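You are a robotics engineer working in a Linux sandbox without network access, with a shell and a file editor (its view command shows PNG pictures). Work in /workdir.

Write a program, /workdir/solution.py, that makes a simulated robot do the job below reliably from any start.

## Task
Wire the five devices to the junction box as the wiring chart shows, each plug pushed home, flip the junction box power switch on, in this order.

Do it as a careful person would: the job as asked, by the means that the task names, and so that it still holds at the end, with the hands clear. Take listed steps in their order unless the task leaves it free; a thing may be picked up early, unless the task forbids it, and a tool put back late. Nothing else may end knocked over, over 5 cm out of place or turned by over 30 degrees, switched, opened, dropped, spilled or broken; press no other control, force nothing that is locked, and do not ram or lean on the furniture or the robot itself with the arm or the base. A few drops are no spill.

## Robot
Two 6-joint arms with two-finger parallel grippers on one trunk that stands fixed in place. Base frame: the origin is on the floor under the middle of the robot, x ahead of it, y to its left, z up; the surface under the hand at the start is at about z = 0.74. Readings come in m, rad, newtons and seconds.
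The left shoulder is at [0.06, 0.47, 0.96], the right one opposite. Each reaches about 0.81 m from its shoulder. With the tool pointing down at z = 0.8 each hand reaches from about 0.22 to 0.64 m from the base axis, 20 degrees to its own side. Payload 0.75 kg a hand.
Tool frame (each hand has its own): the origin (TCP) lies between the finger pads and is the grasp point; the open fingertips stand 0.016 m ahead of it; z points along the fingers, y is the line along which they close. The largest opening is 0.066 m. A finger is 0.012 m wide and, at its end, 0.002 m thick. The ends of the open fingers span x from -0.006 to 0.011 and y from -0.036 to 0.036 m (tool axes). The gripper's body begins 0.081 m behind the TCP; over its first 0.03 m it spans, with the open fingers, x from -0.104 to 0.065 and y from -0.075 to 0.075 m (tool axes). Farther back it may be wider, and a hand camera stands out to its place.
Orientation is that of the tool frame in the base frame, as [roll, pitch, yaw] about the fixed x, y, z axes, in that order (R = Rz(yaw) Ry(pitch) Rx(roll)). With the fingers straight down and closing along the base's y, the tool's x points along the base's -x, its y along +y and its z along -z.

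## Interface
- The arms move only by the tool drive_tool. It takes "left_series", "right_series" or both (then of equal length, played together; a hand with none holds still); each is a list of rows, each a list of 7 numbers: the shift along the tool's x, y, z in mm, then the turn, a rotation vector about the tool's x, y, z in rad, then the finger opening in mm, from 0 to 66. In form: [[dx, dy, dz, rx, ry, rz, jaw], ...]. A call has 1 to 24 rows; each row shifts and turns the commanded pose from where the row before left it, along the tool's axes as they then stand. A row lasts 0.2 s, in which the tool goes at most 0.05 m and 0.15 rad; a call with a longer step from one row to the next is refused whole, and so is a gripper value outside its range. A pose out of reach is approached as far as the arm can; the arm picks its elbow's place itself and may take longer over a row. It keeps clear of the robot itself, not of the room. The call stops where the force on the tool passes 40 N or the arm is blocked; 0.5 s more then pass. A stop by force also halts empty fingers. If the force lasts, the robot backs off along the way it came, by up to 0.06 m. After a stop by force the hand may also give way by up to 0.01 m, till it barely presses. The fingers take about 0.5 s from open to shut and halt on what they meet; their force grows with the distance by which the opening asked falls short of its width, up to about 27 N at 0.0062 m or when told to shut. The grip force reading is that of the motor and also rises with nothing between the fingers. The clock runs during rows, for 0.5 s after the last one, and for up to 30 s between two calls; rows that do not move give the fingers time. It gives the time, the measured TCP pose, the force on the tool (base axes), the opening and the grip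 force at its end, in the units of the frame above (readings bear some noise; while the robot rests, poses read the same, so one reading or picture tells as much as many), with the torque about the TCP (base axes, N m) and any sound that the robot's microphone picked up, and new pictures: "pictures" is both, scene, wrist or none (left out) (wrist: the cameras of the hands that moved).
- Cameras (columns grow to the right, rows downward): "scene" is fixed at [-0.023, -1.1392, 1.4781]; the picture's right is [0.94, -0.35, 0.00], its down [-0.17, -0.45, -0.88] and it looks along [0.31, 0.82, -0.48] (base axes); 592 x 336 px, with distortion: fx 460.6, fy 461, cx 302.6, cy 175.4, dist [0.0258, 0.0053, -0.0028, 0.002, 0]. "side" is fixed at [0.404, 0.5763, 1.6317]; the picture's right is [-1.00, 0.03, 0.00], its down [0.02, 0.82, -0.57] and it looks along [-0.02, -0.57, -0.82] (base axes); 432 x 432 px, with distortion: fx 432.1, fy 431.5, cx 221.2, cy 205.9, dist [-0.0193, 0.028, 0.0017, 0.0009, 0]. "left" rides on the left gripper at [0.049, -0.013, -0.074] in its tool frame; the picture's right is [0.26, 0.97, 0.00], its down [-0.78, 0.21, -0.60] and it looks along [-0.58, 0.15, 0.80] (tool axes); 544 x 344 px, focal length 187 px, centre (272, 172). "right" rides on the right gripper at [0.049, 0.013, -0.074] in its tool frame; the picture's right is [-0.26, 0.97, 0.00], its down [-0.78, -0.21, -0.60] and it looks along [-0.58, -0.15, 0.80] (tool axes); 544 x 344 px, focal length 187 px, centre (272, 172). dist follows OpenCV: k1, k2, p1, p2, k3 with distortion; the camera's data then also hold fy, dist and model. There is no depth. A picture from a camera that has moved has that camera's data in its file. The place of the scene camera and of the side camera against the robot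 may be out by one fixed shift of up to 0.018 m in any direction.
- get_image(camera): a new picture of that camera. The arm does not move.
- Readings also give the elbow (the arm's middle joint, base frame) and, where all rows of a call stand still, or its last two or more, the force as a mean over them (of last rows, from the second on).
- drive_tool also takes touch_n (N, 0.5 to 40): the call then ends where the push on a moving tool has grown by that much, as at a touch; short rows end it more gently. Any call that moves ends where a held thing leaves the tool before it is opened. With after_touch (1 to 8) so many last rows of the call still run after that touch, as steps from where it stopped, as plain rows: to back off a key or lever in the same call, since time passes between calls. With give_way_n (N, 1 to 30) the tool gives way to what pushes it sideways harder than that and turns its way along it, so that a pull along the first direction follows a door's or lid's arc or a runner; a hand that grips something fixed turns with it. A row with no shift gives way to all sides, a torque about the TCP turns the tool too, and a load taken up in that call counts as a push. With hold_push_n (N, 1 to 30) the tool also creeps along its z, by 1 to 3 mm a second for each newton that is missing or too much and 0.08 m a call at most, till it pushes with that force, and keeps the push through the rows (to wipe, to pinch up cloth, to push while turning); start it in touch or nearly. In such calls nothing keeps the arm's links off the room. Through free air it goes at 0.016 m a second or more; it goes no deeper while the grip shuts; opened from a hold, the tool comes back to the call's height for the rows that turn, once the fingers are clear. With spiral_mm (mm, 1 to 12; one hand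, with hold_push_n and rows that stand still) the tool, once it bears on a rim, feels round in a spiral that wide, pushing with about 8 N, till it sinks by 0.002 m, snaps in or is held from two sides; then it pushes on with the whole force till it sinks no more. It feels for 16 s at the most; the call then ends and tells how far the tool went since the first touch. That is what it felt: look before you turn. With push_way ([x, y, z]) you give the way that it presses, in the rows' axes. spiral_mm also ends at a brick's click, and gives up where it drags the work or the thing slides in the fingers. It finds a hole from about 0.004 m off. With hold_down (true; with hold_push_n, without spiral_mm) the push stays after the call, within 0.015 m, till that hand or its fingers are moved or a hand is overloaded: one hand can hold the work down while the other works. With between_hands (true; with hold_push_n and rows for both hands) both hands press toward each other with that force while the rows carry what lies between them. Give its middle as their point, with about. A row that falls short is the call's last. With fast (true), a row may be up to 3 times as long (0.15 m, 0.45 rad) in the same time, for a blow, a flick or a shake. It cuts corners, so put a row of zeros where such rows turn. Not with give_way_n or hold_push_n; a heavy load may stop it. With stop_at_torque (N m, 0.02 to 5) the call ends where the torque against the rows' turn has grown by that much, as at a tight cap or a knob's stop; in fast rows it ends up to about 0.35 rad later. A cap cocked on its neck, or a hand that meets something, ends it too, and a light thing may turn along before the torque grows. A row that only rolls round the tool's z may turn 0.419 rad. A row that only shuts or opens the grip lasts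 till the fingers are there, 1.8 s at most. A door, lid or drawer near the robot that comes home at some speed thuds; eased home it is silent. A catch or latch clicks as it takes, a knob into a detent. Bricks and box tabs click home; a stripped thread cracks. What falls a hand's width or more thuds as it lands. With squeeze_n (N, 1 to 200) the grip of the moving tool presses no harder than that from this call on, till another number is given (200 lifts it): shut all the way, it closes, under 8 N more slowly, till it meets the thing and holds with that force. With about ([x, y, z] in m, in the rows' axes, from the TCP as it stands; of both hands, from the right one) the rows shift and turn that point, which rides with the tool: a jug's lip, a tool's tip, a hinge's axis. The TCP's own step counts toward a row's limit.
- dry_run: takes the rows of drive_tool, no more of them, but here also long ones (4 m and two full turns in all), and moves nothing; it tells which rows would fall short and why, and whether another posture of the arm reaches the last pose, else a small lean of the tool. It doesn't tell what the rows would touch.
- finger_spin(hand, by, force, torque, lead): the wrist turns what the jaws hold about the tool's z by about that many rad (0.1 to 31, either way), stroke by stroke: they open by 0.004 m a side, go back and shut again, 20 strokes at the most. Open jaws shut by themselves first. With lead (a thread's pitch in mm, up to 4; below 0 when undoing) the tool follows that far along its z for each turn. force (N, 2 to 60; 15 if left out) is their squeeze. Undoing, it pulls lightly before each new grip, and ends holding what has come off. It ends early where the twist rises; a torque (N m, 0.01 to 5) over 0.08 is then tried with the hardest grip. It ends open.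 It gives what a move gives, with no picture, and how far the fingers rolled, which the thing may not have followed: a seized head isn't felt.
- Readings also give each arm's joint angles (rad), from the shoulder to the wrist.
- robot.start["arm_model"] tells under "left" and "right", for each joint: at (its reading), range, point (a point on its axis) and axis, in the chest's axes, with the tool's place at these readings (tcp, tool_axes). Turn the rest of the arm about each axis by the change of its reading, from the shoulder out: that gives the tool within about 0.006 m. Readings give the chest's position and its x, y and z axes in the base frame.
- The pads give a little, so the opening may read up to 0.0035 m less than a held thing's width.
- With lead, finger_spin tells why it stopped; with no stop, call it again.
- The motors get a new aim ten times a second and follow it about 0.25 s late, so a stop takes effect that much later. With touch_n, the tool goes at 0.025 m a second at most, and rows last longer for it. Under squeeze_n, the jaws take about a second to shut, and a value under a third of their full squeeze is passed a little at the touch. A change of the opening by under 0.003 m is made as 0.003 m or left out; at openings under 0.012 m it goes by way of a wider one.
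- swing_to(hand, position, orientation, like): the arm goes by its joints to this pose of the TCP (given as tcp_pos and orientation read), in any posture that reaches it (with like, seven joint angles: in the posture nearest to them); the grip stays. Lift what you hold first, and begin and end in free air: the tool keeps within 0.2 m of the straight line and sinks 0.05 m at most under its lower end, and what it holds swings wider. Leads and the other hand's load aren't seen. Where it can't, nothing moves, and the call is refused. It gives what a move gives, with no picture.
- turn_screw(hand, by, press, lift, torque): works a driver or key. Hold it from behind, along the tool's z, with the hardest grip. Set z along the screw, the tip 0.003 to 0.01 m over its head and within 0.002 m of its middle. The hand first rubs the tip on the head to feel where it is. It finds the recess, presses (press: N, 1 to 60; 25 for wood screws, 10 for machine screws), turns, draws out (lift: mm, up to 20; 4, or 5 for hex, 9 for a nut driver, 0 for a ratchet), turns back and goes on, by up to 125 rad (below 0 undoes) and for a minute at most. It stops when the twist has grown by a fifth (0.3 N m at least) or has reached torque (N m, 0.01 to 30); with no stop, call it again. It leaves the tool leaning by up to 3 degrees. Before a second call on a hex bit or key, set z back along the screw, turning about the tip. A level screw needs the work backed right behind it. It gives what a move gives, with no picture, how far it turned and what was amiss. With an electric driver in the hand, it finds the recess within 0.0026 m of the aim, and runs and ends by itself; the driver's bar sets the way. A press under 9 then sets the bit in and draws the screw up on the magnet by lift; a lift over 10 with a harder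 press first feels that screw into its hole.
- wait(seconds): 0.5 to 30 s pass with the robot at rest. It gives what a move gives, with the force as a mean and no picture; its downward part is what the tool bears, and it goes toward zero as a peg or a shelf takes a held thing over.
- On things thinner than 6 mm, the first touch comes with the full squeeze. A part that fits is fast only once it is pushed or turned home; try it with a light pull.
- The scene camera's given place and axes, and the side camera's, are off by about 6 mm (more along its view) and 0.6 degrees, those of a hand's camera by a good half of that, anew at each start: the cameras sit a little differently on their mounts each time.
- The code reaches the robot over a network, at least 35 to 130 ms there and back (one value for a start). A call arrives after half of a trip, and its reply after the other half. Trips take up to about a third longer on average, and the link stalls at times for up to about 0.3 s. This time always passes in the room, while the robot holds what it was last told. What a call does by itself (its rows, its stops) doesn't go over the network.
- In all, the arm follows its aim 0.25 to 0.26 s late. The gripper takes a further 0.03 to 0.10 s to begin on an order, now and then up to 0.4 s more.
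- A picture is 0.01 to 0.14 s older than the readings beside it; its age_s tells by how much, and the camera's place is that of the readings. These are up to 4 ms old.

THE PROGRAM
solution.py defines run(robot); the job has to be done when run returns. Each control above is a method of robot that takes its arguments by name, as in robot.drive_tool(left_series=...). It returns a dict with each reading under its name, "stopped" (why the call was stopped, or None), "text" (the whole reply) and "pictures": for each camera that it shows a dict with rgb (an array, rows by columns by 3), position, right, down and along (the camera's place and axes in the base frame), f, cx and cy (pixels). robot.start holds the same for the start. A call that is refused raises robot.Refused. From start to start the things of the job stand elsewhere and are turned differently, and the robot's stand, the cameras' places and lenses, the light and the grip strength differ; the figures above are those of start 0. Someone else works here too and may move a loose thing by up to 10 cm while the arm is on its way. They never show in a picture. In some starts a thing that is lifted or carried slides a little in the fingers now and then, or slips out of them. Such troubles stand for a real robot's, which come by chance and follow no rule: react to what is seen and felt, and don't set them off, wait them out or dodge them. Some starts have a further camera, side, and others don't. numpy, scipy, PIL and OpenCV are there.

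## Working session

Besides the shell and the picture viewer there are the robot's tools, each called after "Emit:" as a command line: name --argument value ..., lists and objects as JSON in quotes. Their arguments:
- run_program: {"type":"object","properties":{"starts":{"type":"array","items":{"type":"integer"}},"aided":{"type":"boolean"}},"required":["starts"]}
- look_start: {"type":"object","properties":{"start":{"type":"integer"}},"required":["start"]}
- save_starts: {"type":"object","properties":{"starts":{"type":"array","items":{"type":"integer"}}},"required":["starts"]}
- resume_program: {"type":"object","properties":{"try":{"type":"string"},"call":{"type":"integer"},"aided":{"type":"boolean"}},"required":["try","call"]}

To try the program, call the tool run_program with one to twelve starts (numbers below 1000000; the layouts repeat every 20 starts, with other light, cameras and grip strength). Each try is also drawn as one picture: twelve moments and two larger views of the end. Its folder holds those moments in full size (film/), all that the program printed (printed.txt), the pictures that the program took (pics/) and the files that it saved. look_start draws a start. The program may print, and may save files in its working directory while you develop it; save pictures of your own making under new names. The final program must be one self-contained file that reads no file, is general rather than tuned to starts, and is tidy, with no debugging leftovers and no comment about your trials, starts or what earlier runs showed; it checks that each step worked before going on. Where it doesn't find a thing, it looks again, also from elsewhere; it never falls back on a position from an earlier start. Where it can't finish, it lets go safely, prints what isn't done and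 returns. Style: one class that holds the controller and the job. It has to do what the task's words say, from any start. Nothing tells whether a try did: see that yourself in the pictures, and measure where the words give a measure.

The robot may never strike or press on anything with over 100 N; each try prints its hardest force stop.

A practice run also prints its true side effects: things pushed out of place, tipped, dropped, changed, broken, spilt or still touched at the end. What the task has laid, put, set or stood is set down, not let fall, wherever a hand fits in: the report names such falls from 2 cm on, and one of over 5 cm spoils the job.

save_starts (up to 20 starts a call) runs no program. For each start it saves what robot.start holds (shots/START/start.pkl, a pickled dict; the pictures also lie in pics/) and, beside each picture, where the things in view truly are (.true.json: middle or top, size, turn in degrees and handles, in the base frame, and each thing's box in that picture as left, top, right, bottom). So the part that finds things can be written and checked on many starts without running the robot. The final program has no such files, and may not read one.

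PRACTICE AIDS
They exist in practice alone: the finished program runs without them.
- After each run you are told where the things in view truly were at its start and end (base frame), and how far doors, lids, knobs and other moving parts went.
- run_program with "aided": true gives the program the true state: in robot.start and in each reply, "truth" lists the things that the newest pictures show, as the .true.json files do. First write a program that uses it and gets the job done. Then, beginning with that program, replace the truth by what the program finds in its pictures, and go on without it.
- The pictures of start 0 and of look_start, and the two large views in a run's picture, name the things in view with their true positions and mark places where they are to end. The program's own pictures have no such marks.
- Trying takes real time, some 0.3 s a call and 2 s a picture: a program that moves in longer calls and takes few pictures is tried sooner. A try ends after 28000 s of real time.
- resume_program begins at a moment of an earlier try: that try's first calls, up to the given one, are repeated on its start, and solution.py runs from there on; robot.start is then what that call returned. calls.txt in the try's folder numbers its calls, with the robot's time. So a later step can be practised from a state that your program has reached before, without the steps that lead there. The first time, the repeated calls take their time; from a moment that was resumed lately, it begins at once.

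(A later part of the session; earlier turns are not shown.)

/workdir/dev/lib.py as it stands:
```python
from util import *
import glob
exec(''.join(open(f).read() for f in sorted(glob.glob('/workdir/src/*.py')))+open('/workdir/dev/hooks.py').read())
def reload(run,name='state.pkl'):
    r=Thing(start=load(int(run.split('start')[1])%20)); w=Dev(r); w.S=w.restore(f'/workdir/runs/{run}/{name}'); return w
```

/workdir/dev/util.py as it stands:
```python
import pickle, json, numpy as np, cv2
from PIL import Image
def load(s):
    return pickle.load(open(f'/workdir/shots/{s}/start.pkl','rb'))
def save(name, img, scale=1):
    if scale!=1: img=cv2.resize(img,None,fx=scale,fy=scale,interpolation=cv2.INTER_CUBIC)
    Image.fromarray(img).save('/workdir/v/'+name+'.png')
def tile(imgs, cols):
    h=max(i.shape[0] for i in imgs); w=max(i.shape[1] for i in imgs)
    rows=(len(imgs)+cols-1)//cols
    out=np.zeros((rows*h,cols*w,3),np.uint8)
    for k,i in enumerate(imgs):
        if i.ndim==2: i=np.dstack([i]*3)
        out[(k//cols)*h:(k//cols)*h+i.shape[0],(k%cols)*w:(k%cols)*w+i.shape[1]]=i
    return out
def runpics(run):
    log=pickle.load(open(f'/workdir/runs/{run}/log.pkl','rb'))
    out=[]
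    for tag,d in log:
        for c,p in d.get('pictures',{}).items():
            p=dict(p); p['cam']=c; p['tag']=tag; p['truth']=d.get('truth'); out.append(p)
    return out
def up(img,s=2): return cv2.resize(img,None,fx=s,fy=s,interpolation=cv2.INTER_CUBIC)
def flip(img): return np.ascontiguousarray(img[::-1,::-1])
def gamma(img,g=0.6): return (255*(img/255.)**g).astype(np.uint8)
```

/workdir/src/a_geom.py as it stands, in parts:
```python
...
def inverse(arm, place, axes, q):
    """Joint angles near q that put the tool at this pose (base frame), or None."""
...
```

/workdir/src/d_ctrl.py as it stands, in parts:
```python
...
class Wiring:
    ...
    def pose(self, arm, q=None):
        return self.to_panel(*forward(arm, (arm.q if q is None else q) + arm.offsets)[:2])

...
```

Emit:
resume_program --try "005_start0" --call 81 --aided true

```text
start 0: the program ran to its end; ended at 88 s after 33 calls; force stops 0; side effects: none; picture: runs/006_start0/film.png
truly, at the start (base frame, m): yellow lead middle [0.315, 0.275, 0.743]; yellow plug middle [0.381, 0.366, 0.747], turned -67.0 degrees; yellow plug middle [0.426, 0.26, 0.747], turned -67.0 degrees; black lead middle [0.304, -0.065, 0.745]; black plug middle [0.415, -0.05, 0.748], turned -113.0 degrees; black plug middle [0.375, -0.151, 0.748], turned -110.0 degrees; yellow lead middle [0.304, -0.424, 0.743]; yellow plug middle [0.399, -0.363, 0.747], turned -88.0 degrees; yellow plug middle [0.402, -0.479, 0.747], turned -88.0 degrees; black lead middle [0.239, 0.057, 0.744]; black plug middle [0.348, 0.089, 0.748], turned -106.0 degrees; black plug middle [0.317, -0.026, 0.749], turned -105.0 degrees; yellow lead middle [0.297, -0.05, 0.743]; yellow plug middle [0.382, 0.02, 0.747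], turned -83.0 degrees; yellow plug middle [0.404, -0.095, 0.747], turned -84.0 degrees; junction box power switch middle [0.516, -0.09, 0.819], turned to -7.0 degrees (shut -7.0, open 7.0)
truly, at the end (base frame, m): yellow lead middle [0.315, 0.275, 0.743]; yellow plug middle [0.381, 0.366, 0.747], turned -67.0 degrees; yellow plug middle [0.426, 0.26, 0.747], turned -67.0 degrees; black lead middle [0.304, -0.065, 0.745]; black plug middle [0.415, -0.05, 0.748], turned -113.0 degrees; black plug middle [0.375, -0.151, 0.748], turned -110.0 degrees; yellow lead middle [0.341, -0.335, 0.744]; yellow plug middle [0.446, -0.254, 0.766], turned -85.0 degrees; yellow plug middle [0.402, -0.466, 0.747], turned -134.0 degrees; black lead middle [0.239, 0.057, 0.744]; black plug middle [0.348, 0.089, 0.748], turned -106.0 degrees; black plug middle [0.317, -0.026, 0.749], turned -105.0 degrees; yellow lead middle [0.297, -0.05, 0.743]; yellow plug middle [0.382, 0.02, 0.747], turned -83.0 degrees; yellow plug middle [0.404, -0.095, 0.747], turned -84.0 degrees; junction box power switch middle [0.516, -0.09, 0.819], turned to -7.0 degrees (shut -7.0, open 7.0)
truly, parts that move: junction box power switch turns from -7 (shut) to 7 (open) degrees: -7 at the start, -7 to -7 on the way, -7 at the end
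4.1   -0.64  -0.03] F [-9.3 -2.3  3. ] gap 12.200000000000001 None []
    lead [-15.63   9.05 -18.32 -27.8    0.71  12.54] tau [0.95 0.21 2.98 0.5  1.11 0.05] [(array([ -24., -206.,   41.]), -90.0, 89)]
push 18 t 75.7 [ -30.22 -205.07   51.29] [-23.72  -0.93  -0.11] F [-13.3  -1.5   3.9] gap 12.200000000000001 None []
    lead [-21.25   5.16 -19.57 -29.79  -4.31   8.86] tau [2.09 0.32 3.95 0.77 1.29 0.02] [(array([ -24., -206.,   39.]), -90.0, 89)]
push 21 t 76.9 [ -30.09 -204.21   49.76] [-23.33  -1.07   0.17] F [-15.8  -2.4   4.9] gap 12.200000000000001 None []
    lead [-25.43   4.53 -23.49 -37.71  -4.85  16.69] tau [2.28 0.31 4.76 0.85 1.66 0.02] [(array([ -24., -205.,   37.]), -90.0, 90)]
push 24 t 78.1 [ -29.9  -203.93   48.56] [-23.01  -1.36   0.22] F [-19.1  -3.2   5.4] gap 12.200000000000001 None []
    lead [-30.28   4.46 -27.33 -39.54  -9.47  15.76] tau [2.62 0.71 6.02 1.12 2.13 0.06] [(array([ -24., -205.,   36.]), -90.0, 90)]
push 27 t 79.3 [ -29.68 -203.31   47.13] [-22.73  -1.48   0.4 ] F [-20.1  -2.7   5.9] gap 12.200000000000001 None []
    lead [-34.47   4.36 -32.53 -41.35  -9.27  16.06] tau [2.99 0.59 6.11 1.2  2.16 0.09] [(array([ -24., -204.,   35.]), -90.0, 90)]
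push 30 t 80.5 [ -29.7  -202.96   46.02] [-22.35  -1.67   0.43] F [-24.6  -3.    6.4] gap 12.200000000000001 None []
    lead [-38.75   5.1  -37.09 -46.75 -12.85  18.  ] tau [3.86 1.11 7.67 1.48 2.68 0.03] [(array([ -24., -204.,   33.]), -90.0, 90)]
push 33 t 81.7 [ -29.2  -202.46   43.81] [-21.97  -2.01   0.36] F [-24.9  -4.4   7. ] gap 12.200000000000001 None []
    lead [-43.86   1.1  -38.11 -46.9  -18.63  13.25] tau [3.34 1.14 8.03 1.48 3.04 0.07] [(array([ -24., -204.,   32.]), -90.0, 93)]
push 36 t 82.9 [ -28.05 -202.25   40.89] [-21.58  -2.31   0.48] F [-22.7  -5.3   3. ] gap 12.200000000000001 None []
    lead [-46.41  -5.02 -38.48 -48.27 -20.55  14.54] tau [2.52 2.68 8.46 1.46 3.11 0.12] [(array([ -24., -204.,   30.]), -90.0, 99)]
push 39 t 84.1 [ -26.78 -201.91   38.38] [-21.25  -2.49   0.52] F [-24.2  -5.5  -0.1] gap 12.200000000000001 None []
    lead [-48.72  -9.89 -39.34 -49.89 -21.49  14.42] tau [2.77 4.37 9.84 1.62 3.47 0.08] [(array([ -24., -204.,   28.]), -90.0, 104)]
push 42 t 85.2 [ -24.47 -202.08   36.74] [-21.02  -2.63   0.65] F [-23.1  -4.2  -0.1] gap 12.200000000000001 None []
    lead [-48.42 -13.09 -39.71 -51.71 -21.42  18.63] tau [3.08 4.04 9.09 1.56 3.1  0.06] [(array([ -24., -204.,   26.]), -90.0, 109)]
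[(array([ -24., -204.,   26.]), -85.0, 108)]
```

```bash
cd /workdir/dev; head -10 ../runs/006_start0/printed.txt | cut -c1-200; python3 -c "
from lib import *
w=reload('005_start0'); a=w.arms[1]
for t in w.S['trace'][-22:]:
    aim=inverse(a,*t['aim'][1],t['q'][1]); print(t['t'],w.pose(a,t['q'][1])[0],(t['q'][1]-a.q)*1000,(aim-t['q'][1])*1000)
"
```

```text
push 3 t 69.8 [ -34.37 -206.22   57.34] [-24.86  -0.2   -0.11] F [-0.7  0.3  0. ] gap 12.200000000000001 None []
    lead [ -3.69   7.76  -1.22 -25.72   2.48  20.88] tau [ 0.28  0.04  0.15  0.05 -0.04 -0.02] [(array([ -28., -207.,   45.]), -90.0, 90)]
push 6 t 71.0 [ -32.78 -207.27   55.73] [-24.64  -0.43  -0.21] F [-1.3 -0.3  0.6] gap 12.200000000000001 None []
    lead [ -4.17   5.9   -4.54 -24.32   1.24  17.89] tau [ 0.14 -0.07  0.35  0.06  0.13  0.  ] [(array([ -26., -208.,   43.]), -90.0, 90)]
push 9 t 72.2 [ -30.56 -206.5    55.92] [-24.58  -0.41  -0.28] F [-2.5 -0.8  0.5] gap 12.200000000000001 None []
    lead [ -6.6    6.81  -4.79 -27.64  -0.45  17.68] tau [0.2  0.17 0.88 0.12 0.3  0.  ] [(array([ -24., -207.,   43.]), -90.0, 90)]
push 12 t 73.3 [ -30.49 -206.21   54.77] [-24.4   -0.51  -0.16] F [-5.2 -0.5  2.3] gap 12.200000000000001 None []
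    lead [-11.07   8.18 -12.21 -24.7    1.07  12.15] tau [ 0.83 -0.2   1.36  0.3   0.47  0.03] [(array([ -24., -207.,   42.]), -90.0, 89)]
push 15 t 74.5 [ -30.6  -205.77   53.5 ] [-24.1   -0.64  -0.03] F [-9.3 -2.3  3. ] gap 12.200000000000001 None []
    lead [-15.63   9.05 -18.32 -27.8    0.71  12.54] tau [0.95 0.21 2.98 0.5  1.11 0.05] [(array([ -24., -206.,   41.]), -90.0, 89)]
49.5 [ -82.57 -317.57   64.47] [-250.54 -223.4   366.92 -106.26 -207.52 -130.77] [ -6.98 -17.34  -2.54 -10.72   6.01   2.14]
52.0 [ -52.83 -203.99   59.32] [ 33.15 -34.83  62.48 -58.4  -17.59  84.02] [  8.46   6.77  -7.26 -20.     8.96  25.62]
52.7 [ -54.46 -204.85   58.64] [ 38.46 -33.4   61.92 -60.26  -3.52  98.23] [  6.59  -5.66  12.58 -31.42  -2.17  29.88]
53.5 [ -53.45 -203.35   64.09] [ 37.46 -50.4   71.92 -79.26 -19.52 117.23] [ -6.28 -12.53  10.42 -19.84  -1.3   15.15]
54.2 [ -55.94 -206.53   55.5 ] [ 36.42 -29.5   71.5  -79.03 -15.21 115.99] [-3.6   6.26 -3.32 -4.48  3.27 -3.34]
55.2 [ -56.77 -205.76   57.59] [ 37.46 -36.4   71.92 -60.26 -12.52  96.23] [  2.21 -16.06  -5.48 -11.9   -0.09   2.93]
55.9 [ -55.62 -204.29   56.99] [ 37.74 -33.01  71.71 -77.7  -22.65 113.28] [-8.43  6.23 -7.43 -5.88  3.91 -2.85]
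56.9 [ -56.03 -205.6    58.62] [ 35.72 -37.89  68.19 -46.63  -9.46  80.94] [ -7.52 -14.6   -5.87 -22.93   2.73  13.71]
57.9 [ -40.4  -207.31   55.69] [  6.43  -5.66  23.69 -26.85 -11.4   30.09] [ -3.37   5.42  -7.99 -18.78   5.96  15.07]
58.7 [ -40.61 -204.49   58.27] [ 14.87  -8.94  16.93 -20.74   1.48  32.65] [  4.34 -19.29  -3.35 -20.75   0.43  18.65]
59.4 [ -38.31 -203.81   58.95] [ 11.02  -8.71  16.24 -30.49 -10.    39.65] [ -8.09 -13.87  13.98 -16.96  -1.61   5.96]
60.2 [ -41.27 -206.07   57.02] [ 10.96  -9.12  23.3  -23.46  -6.43  28.41] [ -4.23 -15.29  12.25 -12.21   0.77   4.  ]
61.0 [ -41.3  -206.14   56.56] [  6.04  -8.92  22.25   1.75 -11.14   1.57] [  0.92 -12.2   -0.43 -37.65  -0.13  38.88]
61.8 [ -39.99 -206.43   57.65] [ 10.18  -9.33  23.01 -37.6   -7.25  43.23] [ 13.33 -13.36   1.4  -26.76   3.08  32.11]
62.5 [ -40.16 -205.83   57.99] [ 10.46 -10.4   22.92 -32.26  -8.52  43.23] [  9.05  -9.01  -1.55 -13.21   0.5   15.33]
63.3 [ -38.49 -205.28   52.75] [ 4.84  8.8   7.25  0.57 -7.81  7.74] [ -2.85   6.81  -7.01 -18.49   7.55  11.07]
64.3 [ -33.52 -204.43   59.6 ] [ 3.84 -0.29 -6.06  0.3   7.83 -7.44] [ -6.03 -16.28   0.85 -27.49  -5.03  21.99]
65.2 [ -32.51 -204.36   58.61] [ -2.04   0.64  -0.75  -6.16 -12.58   8.2 ] [ -3.33   2.96  15.39 -26.04  -1.2   22.28]
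66.2 [ -36.35 -205.66   56.62] [  3.76   0.81   6.4  -10.98  -4.14  11.48] [  5.58  -4.66  10.79 -15.82   2.19   9.28]
66.9 [ -35.8  -205.97   57.12] [ 1.05  0.13  3.8   2.27 -2.37 -6.62] [ -6.81  -5.33  -3.22 -18.8   -3.01  14.38]
67.7 [ -34.06 -203.51   58.36] [  0.46  -0.4    0.92   2.74 -12.52  -6.77] [ -2.18   0.65  -2.34 -30.25   0.75  29.63]
68.4 [ -34.28 -205.93   58.15] [0. 0. 0. 0. 0. 0.] [  0.65   4.49   8.96 -34.95  -0.    33.12]
```

```bash
cd /workdir; ls; ls src dev runs; wc -l src/* dev/*; cat src/a_geom.py
```

```text
__pycache__
dev
pics
runs
shots
solution.py
src
start0
v
dev:
ba.py
ba2.py
ba3.py
ba_in.pkl
ba_out.pkl
ba_w.pkl
base.py
e1.py
e2.py
e3.py
e4.py
e5.py
fing.py
fing2.py
fr.py
he.py
hooks.py
kin.py
lib.py
lvl.py
mk.sh
o2.py
o3.py
o4.py
ortho.py
t1.py
t2.py
util.py

runs:
002_start0
003_start0
004_start0
005_start0
006_start0

src:
a_geom.py
b_panel.py
d_ctrl.py
e_setup.py
     120 src/a_geom.py
     201 src/b_panel.py
     210 src/d_ctrl.py
      46 src/e_setup.py
      49 dev/ba.py
      40 dev/ba2.py
      59 dev/ba3.py
  492677 dev/ba_in.pkl
     127 dev/ba_out.pkl
     152 dev/ba_w.pkl
      46 dev/base.py
      15 dev/e1.py
      18 dev/e2.py
      21 dev/e3.py
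      19 dev/e4.py
      14 dev/e5.py
      65 dev/fing.py
      33 dev/fing2.py
      24 dev/fr.py
      12 dev/he.py
      33 dev/hooks.py
      28 dev/kin.py
       5 dev/lib.py
      16 dev/lvl.py
       2 dev/mk.sh
      21 dev/o2.py
      13 dev/o3.py
      18 dev/o4.py
      26 dev/ortho.py
      22 dev/t1.py
      44 dev/t2.py
      25 dev/util.py
  494201 total
import itertools
from types import SimpleNamespace as Thing

import cv2
import numpy as np
from scipy.spatial.transform import Rotation

HANDS = ("left", "right")
JOINTS = [0, 1, 3, 4, 5, 6]
X, Y, Z = np.eye(3)

# The panel's frame (mm): the origin is on the bench under socket X3, x points into the sockets, z up.
SOCKET_Z = 46.0
SOCKETS = {
    "light barrier": (205.4, "yellow", (15, 45, 130)),
    "gripper valve": (138.3, "black", (70, 40, 15)),
    "X1": (72.0, "yellow", (20, 26, 32)),
    "X2": (36.0, "yellow", (20, 26, 32)),
    "X3": (0.0, "yellow", (20, 26, 32)),
    "X4": (-36.0, "black", (20, 26, 32)),
    "X5": (-72.0, "black", (20, 26, 32)),
    "cylinder switch": (-138.3, "yellow", (20, 26, 32)),
    "pressure switch": (-205.4, "yellow", (10, 75, 115)),
    "signal lamp": (-270.5, "black", (130, 135, 135)),
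}
CHART = {"X1": "cylinder switch", "X2": "light barrier", "X3": "pressure switch",
         "X4": "signal lamp", "X5": "gripper valve"}
HOLE_RADIUS = {"yellow": 4.2, "black": 5.7}
BOX_TOP = 76.2


# ---------------------------------------------------------------- geometry

def unit(v):
    return v / np.maximum(np.linalg.norm(v, axis=-1, keepdims=True), 1e-12)


def rotation(vector):
    return cv2.Rodrigues(np.asarray(vector, float))[0]


def rotation_vector(matrix):
    return Rotation.from_matrix(matrix).as_rotvec()


def attitude(yaw=0.0, pitch=0.0, roll=0.0):
    """Tool axes: fingers down, leaned ahead by pitch, rolled about the heading, turned by yaw (degrees)."""
    return Rotation.from_euler("yxz", [-pitch, roll, yaw], degrees=True).as_matrix() @ np.diag([-1.0, 1.0, -1.0])


def forward(arm, q):
    """Tool place and axes, and a point and the direction of each joint's axis (base frame)."""
    turn, shift, points, axes = np.eye(3), np.zeros(3), [], []
    for point, axis, angle in zip(arm.points, arm.axes, q - arm.at):
        points.append(turn @ point + shift)
        axes.append(turn @ axis)
        turn = turn @ rotation(axis * angle)
        shift = points[-1] - turn @ point
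    return turn @ arm.tcp + shift, turn @ arm.tool, np.array(points), np.array(axes)


def jacobian(place, points, axes):
    return np.vstack([np.cross(axes, place - points).T, axes.T])


def inverse(arm, place, axes, q):
    """Joint angles near q that put the tool at this pose (base frame), or None."""
    q = np.array(q, float)
    for _ in range(40):
        p, r, points, directions = forward(arm, q)
        error = np.r_[(place - p) / 300, rotation_vector(axes @ r.T)]
        if np.abs(error).max() < 2e-6:
            return q
        j = jacobian(p, points, directions) / np.array([300, 300, 300, 1, 1, 1])[:, None]
        step = np.linalg.solve(j.T @ j + 1e-6 * np.eye(6), j.T @ error)
        q += step * min(1.0, 0.4 / np.abs(step).max())
        q[2] = max(q[2], 0.02)
    return None


def project(view, points):
    q = (np.asarray(points, float) - view.place) @ view.axes
    return q[..., :2] / np.maximum(q[..., 2:], 1e-3) * view.f + view.centre


def rays(view, pixels):
    q = (np.asarray(pixels, float) - view.centre) / view.f
    return unit(np.concatenate([q, np.ones_like(q[..., :1])], -1) @ view.axes.T)


def on_level(view, pixels, height):
    r = rays(view, pixels)
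    return view.place + r * (height - view.place[2]) / r[..., 2:]


def pixel_gradient(view, points):
    """How the pixels of these points change with the points' coordinates."""
    q = (points - view.place) @ view.axes
    g = np.zeros(q.shape[:-1] + (2, 3))
    g[..., 0, 0] = g[..., 1, 1] = view.f / q[..., 2]
    g[..., 2] = -view.f * q[..., :2] / q[..., 2:] ** 2
    return g @ view.axes.T


def sample(image, pixels, border=0.0):
    flat = np.asarray(pixels, np.float32)
    flat = flat.reshape(-1, flat.shape[-2], 2)
    out = cv2.remap(image, flat, None, cv2.INTER_LINEAR, borderValue=(border,) * 4)
    return out.reshape(np.shape(pixels)[:-1] + image.shape[2:])


def peak(score):
    """The best value of a score map and its place (column, row) to a fraction of a cell."""
    row, column = np.unravel_index(np.argmax(score), score.shape)
    place = np.array([column, row], float)
    for k, line, i in ((0, score[row], column), (1, score[:, column], row)):
        if 0 < i < len(line) - 1:
            place[k] += 0.5 * (line[i - 1] - line[i + 1]) / min(line[i - 1] - 2 * line[i] + line[i + 1], -1e-9)
    return float(score[row, column]), place
```

```bash
cd /workdir; cat src/b_panel.py
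```

```text
# ---------------------------------------------------------------- the panel's landmarks

DOTS_PER_MM = 6


def tone(rgb):
    return np.sqrt(np.asarray(rgb, np.float32) + 4)


def decal(middle, up, width, height, colour):
    """A flat piece of the panel, seen from the robot's side, with a drawing of it."""
    image = np.empty((round(height * DOTS_PER_MM), round(width * DOTS_PER_MM), 3), np.float32)
    image[:] = colour
    return Thing(middle=np.array(middle, float), right=-Y, up=up, image=image,
                 mask=np.ones(image.shape[:2], np.float32))


def decal_points(mark):
    rows, columns = mark.mask.shape
    v, u = np.mgrid[:rows, :columns]
    return (mark.middle + (u[..., None] - (columns - 1) / 2) / DOTS_PER_MM * mark.right
            - (v[..., None] - (rows - 1) / 2) / DOTS_PER_MM * mark.up)


def paint(mark, middle, width, height, colour, text=None):
    """Paints a rectangle, or lettering that fills it."""
    offset = decal_points(mark) - middle
    u, v = offset @ mark.right / width + 0.5, 0.5 - offset @ mark.up / height
    cover = ((u >= 0) & (u <= 1) & (v >= 0) & (v <= 1)).astype(np.float32)
    if text:
        ink = np.zeros((160, 300), np.uint8)
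        cv2.putText(ink, text, (20, 130), cv2.FONT_HERSHEY_SIMPLEX, 4, 255, 19, cv2.LINE_AA)
        left, top, w, h = cv2.boundingRect(ink)
        if text.endswith("1"):
            cv2.line(ink, (left + w - 40, 130), (left + w + 14, 130), 255, 19)
            left, top, w, h = cv2.boundingRect(ink)
        cover *= sample(ink.astype(np.float32) / 255, np.stack([left + u * w, top + v * h], -1))
    mark.image += cover[..., None] * (np.float32(colour) - mark.image)


def socket_decal(name, margin=6.0):
    y, kind, face = SOCKETS[name]
    radius = HOLE_RADIUS[kind]
    mark = decal((0, y, SOCKET_Z), Z, 2 * (radius + margin), 2 * (radius + margin), face)
    distance = np.linalg.norm(decal_points(mark) - mark.middle, axis=-1)
    mark.image[distance < radius + 1.3] = (100, 105, 110)
    mark.image[distance < radius] = (8, 10, 18)
    mark.mask[distance > radius + margin] = 0
    return mark


def paint_box_top(mark):
    for name in CHART:
        paint(mark, (9.8, SOCKETS[name][0] - 0.3, BOX_TOP), 20.0, 12.4, (235, 235, 235), name)
    paint(mark, (41.7, 45.3, BOX_TOP), 71.6, 17.8, (235, 235, 235))
    paint(mark, (41.7, 45.3, BOX_TOP), 61.0, 6.0, (190, 190, 190))
    paint(mark, (56.0, 45.3, BOX_TOP), 35.0, 9.0, (190, 190, 190))
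    paint(mark, (51.0, -40.0, BOX_TOP), 23.0, 36.0, (220, 20, 20))
    return mark


def box_top_decal():
    mark = decal((34, 0, BOX_TOP), X, 190, 66, (65, 68, 72))
    return paint_box_top(mark)


def landmarks():
    marks = [socket_decal(name) for name in SOCKETS]
    for name in CHART:
        y = SOCKETS[name][0]
        front = decal((0, y, 63.5), Z, 25, 16, SOCKETS[name][2])
        paint(front, (0, y - 0.35, 65.0), 18.2, 11.0, (150, 155, 155), name)
        marks += [front, paint_box_top(decal((11.5, y, BOX_TOP), X, 28, 18, (65, 68, 72)))]
    for y in (76.0, 15.5):
        marks.append(paint_box_top(decal((40.0, y, BOX_TOP), X, 24, 26, (65, 68, 72))))
    return marks


def match_decal(view, mark, reach, hidden=None):
    """Looks for the mark within reach pixels of where it is expected; gives (score, pixel) or None."""
    to_camera = view.place - mark.middle
    pixel = project(view, mark.middle)
    rows, columns = view.tone.shape[:2]
    if (unit(to_camera) @ np.cross(mark.right, mark.up) < 0.3 or -to_camera @ view.axes[:, 2] < 30
            or not (8 < pixel[0] < columns - 8 and 8 < pixel[1] < rows - 8)):
        return None
    spread = 2 * pixel_gradient(view, mark.middle) @ np.c_[mark.right, -mark.up] / DOTS_PER_MM
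    half = (np.array(mark.mask.shape[::-1]) - 1) / 2
    size = np.ceil(np.abs(spread) @ half).astype(int) + 1
    if size.max() > 120 or np.linalg.svd(spread)[1][1] * DOTS_PER_MM < 0.6:
        return None
    warp = np.c_[2 * spread, 2 * size + 0.5 - 2 * spread @ half]
    shape = tuple(2 * size + 1)
    drawn, mask = (cv2.resize(cv2.warpAffine(a, warp, (2 * shape[0], 2 * shape[1]), borderMode=border), shape,
                              interpolation=cv2.INTER_AREA)
                   for a, border in ((mark.image, cv2.BORDER_REPLICATE), (mark.mask, cv2.BORDER_CONSTANT)))
    drawn = tone(cv2.GaussianBlur(drawn, (0, 0), 1.3))
    pad = size + round(2 * reach)
    grid = pixel + np.stack(np.meshgrid(np.arange(-pad[0], pad[0] + 1), np.arange(-pad[1], pad[1] + 1)), -1) / 2
    mask = (mask > 0.9).astype(np.float32)
    whole = mask.sum()
    if hidden is not None:
        inner = grid[pad[1] - size[1]:pad[1] + size[1] + 1, pad[0] - size[0]:pad[0] + size[0] + 1]
        mask *= sample(hidden, inner, 1.0) < 0.1
    if mask.sum() < max(0.5 * whole, 60):
        return None
    score = np.nan_to_num(cv2.matchTemplate(sample(view.tone, grid), drawn, cv2.TM_CCOEFF_NORMED, mask=mask),
                          posinf=0.0, neginf=0.0)
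    best, place = peak(score)
    shift = place - (pad - size)
    return None if np.abs(shift).max() >= round(2 * reach) else (best, pixel + shift / 2)


def find_box_top(view, hidden):
    """Searches the box's top over camera tilts; gives (score, tilt, where its middle lies in the view's frame)."""
    top = box_top_decal()
    step = 2.5
    drawn = tone(cv2.resize(top.image, None, fx=1 / (step * DOTS_PER_MM), fy=1 / (step * DOTS_PER_MM),
                            interpolation=cv2.INTER_AREA))
    drawn = cv2.GaussianBlur(drawn, (0, 0), 0.8)
    x, y = np.mgrid[720:340:-step, 450:-450:-step]
    level = np.stack([x, y, np.full(x.shape, 740 + BOX_TOP)], -1)
    image = cv2.GaussianBlur(view.tone, (0, 0), 1.0)
    image[hidden > 0.5] = tone((65, 68, 72))
    found = []
    for tilt in itertools.product(np.radians([-6, -3, 0, 3, 6]), repeat=3):
        tilted = Thing(**{**vars(view), "axes": rotation(tilt) @ view.axes})
        score, place = peak(cv2.matchTemplate(sample(image, project(tilted, level), 8.0), drawn, cv2.TM_CCOEFF_NORMED))
        column, row = place + (np.array(drawn.shape[1::-1]) - 1) / 2
        found.append((score, tilted, level[0, 0] - step * (row * X + column * Y) - top.middle))
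    return max(found, key=lambda f: f[0])


# ---------------------------------------------------------------- the fingers

# Edges of a finger near its tip (mm in the tool frame, y from the pad), and which way they face.
FINGER_EDGES = [((-2.0, 0.2, 14.1), (-16.3, 4.1, -25.0), 16, -1), ((5.6, 0.0, 15.8), (0.9, 0.0, 15.8), 4, -1),
                ((8.2, 3.3, 14.2), (12.8, 12.3, -7.4), 12, 1)]
FINGER_PARTS = [[(-2, 0, 16), (8, 0, 16), (-2, 3, 16), (8, 3, 16), (-19, 4, -30), (17, 4, -30), (14, 16, -14), (-12, 16, -14)],
                [(-14, 3, -14), (14, 3, -14), (14, 36, -14), (-14, 36, -14), (-30, 5, -85), (20, 5, -80), (20, 42, -80),
                 (-30, 42, -85), (18, 42, -28), (18, 5, -28)]]


def finger_mask(view, gap, margin=4):
    """1 where the fingers hide the scene; the view is in the tool frame."""
    mask = np.zeros(view.tone.shape[:2], np.uint8)
    for side, part in itertools.product((1, -1), FINGER_PARTS):
        corners = (np.array(part) + gap / 2 * Y) * (1, side, 1)
        cv2.fillConvexPoly(mask, cv2.convexHull(project(view, corners).round().astype(np.int32)), 1)
    return cv2.dilate(mask, np.ones((2 * margin + 1,) * 2, np.uint8)).astype(np.float32)


def edge_offsets(image, pixels, normals, reach, weigh=None):
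    """How far along each normal the image rises most steeply, and by how much it rises."""
    steps = np.arange(-reach - 1, reach + 1.01, 0.25)
    profile = sample(image, pixels[:, None] + steps[:, None] * normals[:, None])
    rise, steps = profile[:, 8:] - profile[:, :-8], steps[4:-4]
    best = (rise * (weigh(profile[:, :-8]) if weigh else 1)).argmax(1)
    height = rise[np.arange(len(best)), best]
    weight = np.maximum(rise - 0.7 * height[:, None], 0) * (np.abs(steps - steps[best, None]) < 1.6)
    return weight @ steps / (weight.sum(1) + 1e-9), height


def fit_mount(view, gap):
    """Moves the view (tool frame) till the open fingers' edges lie on their outline; gives the share that fits."""
    points, tangents, signs = [], [], []
    for side, (a, b, count, sign) in itertools.product((1, -1), FINGER_EDGES):
        points.append((np.linspace(a, b, count) + gap / 2 * Y) * (1, side, 1))
        tangents.append(np.tile(np.subtract(b, a) * (1, side, 1), (count, 1)))
        signs.append(np.full(count, sign * side))
    points, tangents, signs = map(np.concatenate, (points, tangents, signs))
    image = cv2.GaussianBlur(view.tone.max(2), (0, 0), 0.6)
    prior, moved = 1 / np.array([3.5, 3.5, 3.5, 0.006, 0.006, 0.006]) ** 2, np.zeros(6)
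    for reach in (26, 26, 18, 12, 8, 5, 3, 2, 2):
        pixels, gradient = project(view, points), pixel_gradient(view, points)
        along = unit(np.einsum("nij,nj->ni", gradient, tangents))
        normals = np.c_[along[:, 1], -along[:, 0]] * signs[:, None]
        offset, height = edge_offsets(image, pixels, normals, reach, lambda inside: inside < 9)
        pull = np.einsum("ni,nij->nj", normals, gradient)
        j = np.c_[-pull, np.cross(pull, points - view.place)]
        step = np.zeros(6)
        for _ in range(6):
            weight = (height > 1.5) / (1 + ((offset - j @ step) / (0.2 * reach)) ** 2) / 0.25
            step = np.linalg.solve(j.T @ (j * weight[:, None]) + np.diag(prior), j.T @ (weight * offset) - prior * moved)
        moved += step
        view.place, view.axes = view.place + step[:3], rotation(step[3:]) @ view.axes
    return np.mean((height > 1.5) & (np.abs(offset) < 0.7))


def resect(view, points, pixels, tolerance):
    """Moves the view a little so that the points fall on their pixels."""
    prior, moved = 1 / np.array([15, 15, 8, 0.06, 0.06, 0.06]) ** 2, np.zeros(6)
    for _ in range(6):
        gradient, error = pixel_gradient(view, points), pixels - project(view, points)
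        j = np.concatenate([-gradient, np.cross(gradient, (points - view.place)[:, None])], -1).reshape(-1, 6)
        weight = np.repeat(4 / (1 + (error ** 2).sum(1) / tolerance ** 2), 2)
        step = np.linalg.solve(j.T @ (j * weight[:, None]) + np.diag(prior), j.T @ (weight * error.ravel()) - prior * moved)
        moved += step
        view.place, view.axes = view.place + step[:3], rotation(step[3:]) @ view.axes
```

```bash
cd /workdir; cat src/d_ctrl.py src/e_setup.py
```

```text
# ---------------------------------------------------------------- the robot

FRICTION_PLAY = np.array([0.0060, 0.0120, 0.0060, 0.0020, 0.0020, 0.0025])  # rad a joint's aim leads it by
OFFSET_SPREAD = np.radians([2.0, 1.0, 1.0, 3.0, 3.0, 3.0])
LONGEST_REACH = 592.0


class Wiring:
    """Wires the devices to the junction box and switches it on. Lengths are in mm, in the panel's frame."""

    def __init__(self, robot):
        self.robot = robot
        self.marks = landmarks()
        self.sightings = []
        self.origin, self.heading = np.array([0.0, 0.0, 740.0]), 0.0
        self.arms = [self.build_arm(hand) for hand in HANDS]
        self.take_readings(robot.start)
        for arm in self.arms:
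            arm.aim = forward(arm, arm.q)[:2]

    def build_arm(self, hand):
        start = self.robot.start
        model = start["arm_model"][hand]
        chest = 1000 * np.array(start["chest position"])
        picture = start["pictures"][hand]
        tool = Rotation.from_euler("xyz", start[hand + "_orientation"]).as_matrix()
        return Thing(
            hand=hand, side=1 if hand == "left" else -1, jaw=66.0,
            at=np.array(model["at"])[JOINTS], limits=np.array(model["range"])[JOINTS],
            points=1000 * np.array(model["point"])[JOINTS] + chest, axes=unit(np.array(model["axis"])[JOINTS]),
            tcp=1000 * np.array(model["tcp"]) + chest,
            tool=Rotation.from_matrix(np.array(model["tool_axes"]).T).as_matrix(),
            offsets=np.zeros(6), bias=np.zeros(6), lens_shift=np.zeros(6), q=None,
            mount=(1000 * tool.T @ (picture["position"] - np.array(start[hand + "_tcp_pos"])),
                   tool.T @ Rotation.from_matrix(np.c_[picture["right"], picture["down"], picture["along"]]).as_matrix()))

    # ------------------------------------------------------------ readings and frames

    def take_readings(self, reply):
        self.reply = reply
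        for arm in self.arms:
            q = np.array(reply[arm.hand + "_joint angles"])[JOINTS]
            place = 1000 * np.array(reply[arm.hand + "_tcp_pos"])
            finer = inverse(arm, place, Rotation.from_euler("xyz", reply[arm.hand + "_orientation"]).as_matrix(), q)
            arm.q = finer if finer is not None and np.abs(finer - q).max() < 0.004 else q
            arm.gap = 1000 * reply[arm.hand + "_finger_gap"]
            arm.force = np.array(reply[arm.hand + "_wrist_force"])

    def to_panel(self, place, axes):
        back = rotation(-self.heading * Z)
        return back @ (place - self.origin), back @ axes

    def to_base(self, place, axes):
        turn = rotation(self.heading * Z)
        return turn @ place + self.origin, turn @ axes

    def pose(self, arm, q=None):
        return self.to_panel(*forward(arm, (arm.q if q is None else q) + arm.offsets)[:2])

    def joints_for(self, arm, place, axes):
        """The joint readings at which the tool truly has this pose, or None if it is out of reach."""
        place, axes = self.to_base(np.asarray(place, float), axes)
        wrist = place - np.linalg.norm(arm.tcp - arm.points[4]) * axes[:, 2]
        if np.linalg.norm(wrist - arm.points[1]) > LONGEST_REACH:
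            return None
        q = inverse(arm, place, axes, arm.q + arm.offsets)
        if q is None:
            return None
        q -= arm.offsets
        return q if np.all((q > arm.limits[:, 0] + 0.05) & (q < arm.limits[:, 1] - 0.05)) else None

    def look(self, arm):
        picture = self.robot.get_image(camera=arm.hand)["pictures"][arm.hand]
        view = Thing(arm=arm, q=arm.q.copy(), gap=arm.gap, rgb=picture["rgb"], tone=tone(picture["rgb"]), f=picture["f"],
                     centre=np.array([picture["cx"], picture["cy"]]) - 0.5, picture=picture)
        return self.place_view(view)

    def place_view(self, view):
        place, axes = self.pose(view.arm, view.q)
        mount = self.in_hand(view)
        view.place, view.axes = place + axes @ mount.place, axes @ mount.axes
        return view

    @staticmethod
    def in_hand(view):
        """The view with the camera's pose in the tool frame."""
        place, axes = view.arm.mount
        shift = view.arm.lens_shift
        return Thing(**{**vars(view), "place": place + shift[:3], "axes": rotation(shift[3:]) @ axes})

    def hidden(self, view, margin=4):
        return finger_mask(self.in_hand(view), view.gap, margin)

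    # ------------------------------------------------------------ calibration

    def calibrate_mount(self, views):
        """Finds how the camera sits on the hand from the outline of the open fingers."""
        view = self.in_hand(views[0])
        view.tone = np.median([v.tone for v in views], axis=0)
        share = fit_mount(view, view.gap)
        if share > 0.6:
            view.arm.mount, view.arm.lens_shift = (view.place, view.axes), np.zeros(6)
        return share > 0.6

    def sight_marks(self, view, reach, least=0.7):
        hidden = self.hidden(view)
        found = [(mark.middle, match_decal(view, mark, reach, hidden)) for mark in self.marks]
        found = [(point, match[1]) for point, match in found if match and match[0] > least]
        return np.array([f[0] for f in found]).reshape(-1, 3), np.array([f[1] for f in found]).reshape(-1, 2)

    def calibrate(self, tolerance=1.0):
        """Fits the joints' zero offsets, the cameras' mounts and the panel's place to the landmarks seen."""
        lens = [0.7, 0.7, 0.7, 0.005, 0.005, 0.005]
        prior = 1 / np.r_[OFFSET_SPREAD, lens, OFFSET_SPREAD, lens, 500, 500, 4, 0.02] ** 2
        for scale in (8, 4, 2, 1, 1):
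            state = np.concatenate([np.r_[a.offsets, a.lens_shift] for a in self.arms] + [self.origin, [self.heading]])
            normal, pull = np.diag(prior), -prior * (state - np.r_[np.zeros(24), state[24:26], 740, 0])
            for view, points, pixels in self.sightings:
                self.place_view(view)
                _, tool, joint_points, joint_axes = forward(view.arm, view.q + view.arm.offsets)
                joint_points, joint_axes = (np.array(v) for v in zip(*map(self.to_panel, joint_points, joint_axes)))
                tool, back = rotation(-self.heading * Z) @ tool, rotation(-self.heading * Z)
                motion = np.zeros((len(points), 28, 3))
                k = 12 * self.arms.index(view.arm)
                motion[:, k:k + 6] = -np.cross(joint_axes, points[:, None] - joint_points)
                motion[:, k + 6:k + 9] = -tool.T
                motion[:, k + 9:k + 12] = -np.cross(tool.T, (points - view.place)[:, None])
                motion[:, 24:27] = back.T
                motion[:, 27] = np.cross(Z, points)
                j = np.einsum("nij,nkj->nik", pixel_gradient(view, points), motion).reshape(-1, 28)
                error = pixels - project(view, points)
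                weight = np.repeat(1 / (1 + (error ** 2).sum(1) / (scale * tolerance) ** 2), 2)
                normal += j.T @ (j * weight[:, None])
                pull += j.T @ (weight * error.ravel())
            state += np.linalg.solve(normal, pull)
            for arm, values in zip(self.arms, state[:24].reshape(2, 12)):
                arm.offsets, arm.lens_shift = values[:6], values[6:]
            self.origin, self.heading = state[24:27], state[27]
        for view, _, _ in self.sightings:
            self.place_view(view)

    def acquire(self, view):
        """Finds the panel in a view whose pose may be out by some degrees; gives the landmarks seen and the origin."""
        raw = Thing(**vars(view))
        raw.place, raw.axes = self.to_base(view.place, view.axes)
        score, guess, origin = find_box_top(raw, self.hidden(view))
        guess.place = guess.place - origin
        for reach in (6, 4, 3):
            points, pixels = self.sight_marks(guess, reach, 0.65)
            if score < 0.5 or len(points) < 5:
                return None
            resect(guess, points, pixels, reach / 3)
        good = np.linalg.norm(project(guess, points) - pixels, axis=1) < 1.5
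        return (points[good], pixels[good], origin) if good.sum() >= 6 else None

    # ------------------------------------------------------------ motion

    def rows_to(self, arm, place, axes, step):
        """Rows that take the arm's aim straight to this pose (base frame)."""
        start, now = arm.aim
        turn = rotation_vector(now.T @ axes)
        count = max(1, int(np.ceil(max(np.linalg.norm(place - start) / step, np.linalg.norm(turn) / min(0.14, step / 200)))))
        rows = []
        for _ in range(count):
            rows.append([float(v) for v in (*(now.T @ (place - start) / count), *(turn / count), arm.jaw)])
            now = now @ rotation(turn / count)
        arm.aim = place, axes
        return rows

    def play(self, arm, rows, **options):
        for k in range(0, len(rows), 24):
            self.take_readings(self.robot.drive_tool(**{arm.hand + "_series": rows[k:k + 24]}, **options))
            if self.reply["stopped"]:
                arm.aim = forward(arm, arm.q + arm.bias)[:2]
                return False
        return True

    def drive_joints(self, arm, targets, step=40.0):
        """Passes through these joint readings, each aim leading by the joints' friction."""
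        rows, before = [], arm.q
        for q in targets:
            way = np.clip((q - before) / 0.0015, -1, 1)
            rows += self.rows_to(arm, *forward(arm, q + arm.bias + FRICTION_PLAY * way)[:2], step)
            last, before = before if len(targets) > 1 else arm.q, q
        done = self.play(arm, rows)
        aimed = inverse(arm, *arm.aim, arm.q)
        if done and aimed is not None:
            lead = aimed - arm.q
            moved = np.abs(arm.q - last) > 0.001
            arm.bias = np.where(moved, lead - FRICTION_PLAY * np.sign(arm.q - last),
                                np.clip(arm.bias, lead - FRICTION_PLAY, lead + FRICTION_PLAY))
        return done

    def move(self, arm, *poses, step=40.0, within=None, tries=6):
        """Goes through these poses; with within, corrects the last one till the tool is that near."""
        targets = [self.joints_for(arm, *pose) for pose in poses]
        if any(q is None for q in targets):
            return False
        if not self.drive_joints(arm, targets, step):
            return False
        for _ in range(tries if within else 0):
            if np.linalg.norm(self.pose(arm)[0] - poses[-1][0]) < within:
                break
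            self.drive_joints(arm, targets[-1:], step)
        return True

    def grip(self, arm, opening):
        arm.jaw = float(opening)
        self.play(arm, [[0.0] * 6 + [arm.jaw]] * 2)

    # ------------------------------------------------------------ finding the panel

    def rest_pose(self, arm):
        return self.to_panel(np.array([270.0, 440.0 * arm.side, 1010.0]), attitude(0, 10))

    def reachable(self, arm, place, yaw, pitch):
        """A pose near this one that the arm reaches, rolled toward its shoulder if need be."""
        for back, roll in itertools.product(range(0, 300, 25), (0, 12, 24)):
            pose = np.array(place, float) + back * arm.side * Y, attitude(yaw, pitch, -roll * arm.side)
            if self.joints_for(arm, *pose) is not None:
                return pose
        return self.rest_pose(arm)

    def find_panel(self):
        """Finds the panel and calibrates both arms on it."""
        for arm in self.arms:
            self.move(arm, self.rest_pose(arm))
        for arm in self.arms:
            views = [self.look(arm)]
            for x, y, z, pitch in ((430, 90, 950, 20), (400, 0, 940, 25), (430, 170, 930, 20), (380, -60, 980, 10)):
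                self.move(arm, self.reachable(arm, self.to_panel(np.array([x, y * arm.side + 40, z]), Z)[0], 0, pitch))
                views.append(self.look(arm))
                self.calibrate_mount(views)
                found = self.acquire(self.place_view(views[-1]))
                if found:
                    break
            else:
                return False
            if not self.sightings:
                self.origin = found[2]
            self.sightings.append((views[-1], *found[:2]))
            self.calibrate(3)
            self.calibrate()
            for x, y, z, yaw, pitch in ((-45, 40, 150, 12, 22), (-45, -20, 95, 0, 35), (-45, 70, 85, -15, 35),
                                        (-45, 190, 85, 0, 30), (-45, 200, 150, -25, 20), (-60, 200, 250, 15, 0)):
                self.move(arm, self.reachable(arm, (x, y * arm.side, z), yaw * arm.side, pitch))
                views.append(self.look(arm))
                self.sightings.append((views[-1], *self.sight_marks(views[-1], 9)))
                self.calibrate()
            self.calibrate_mount(views)
            self.calibrate()
            self.move(arm, self.rest_pose(arm))
        self.sightings = [(view, *self.sight_marks(view, 3)) for view, _, _ in self.sightings]
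        self.calibrate()
        return True
```

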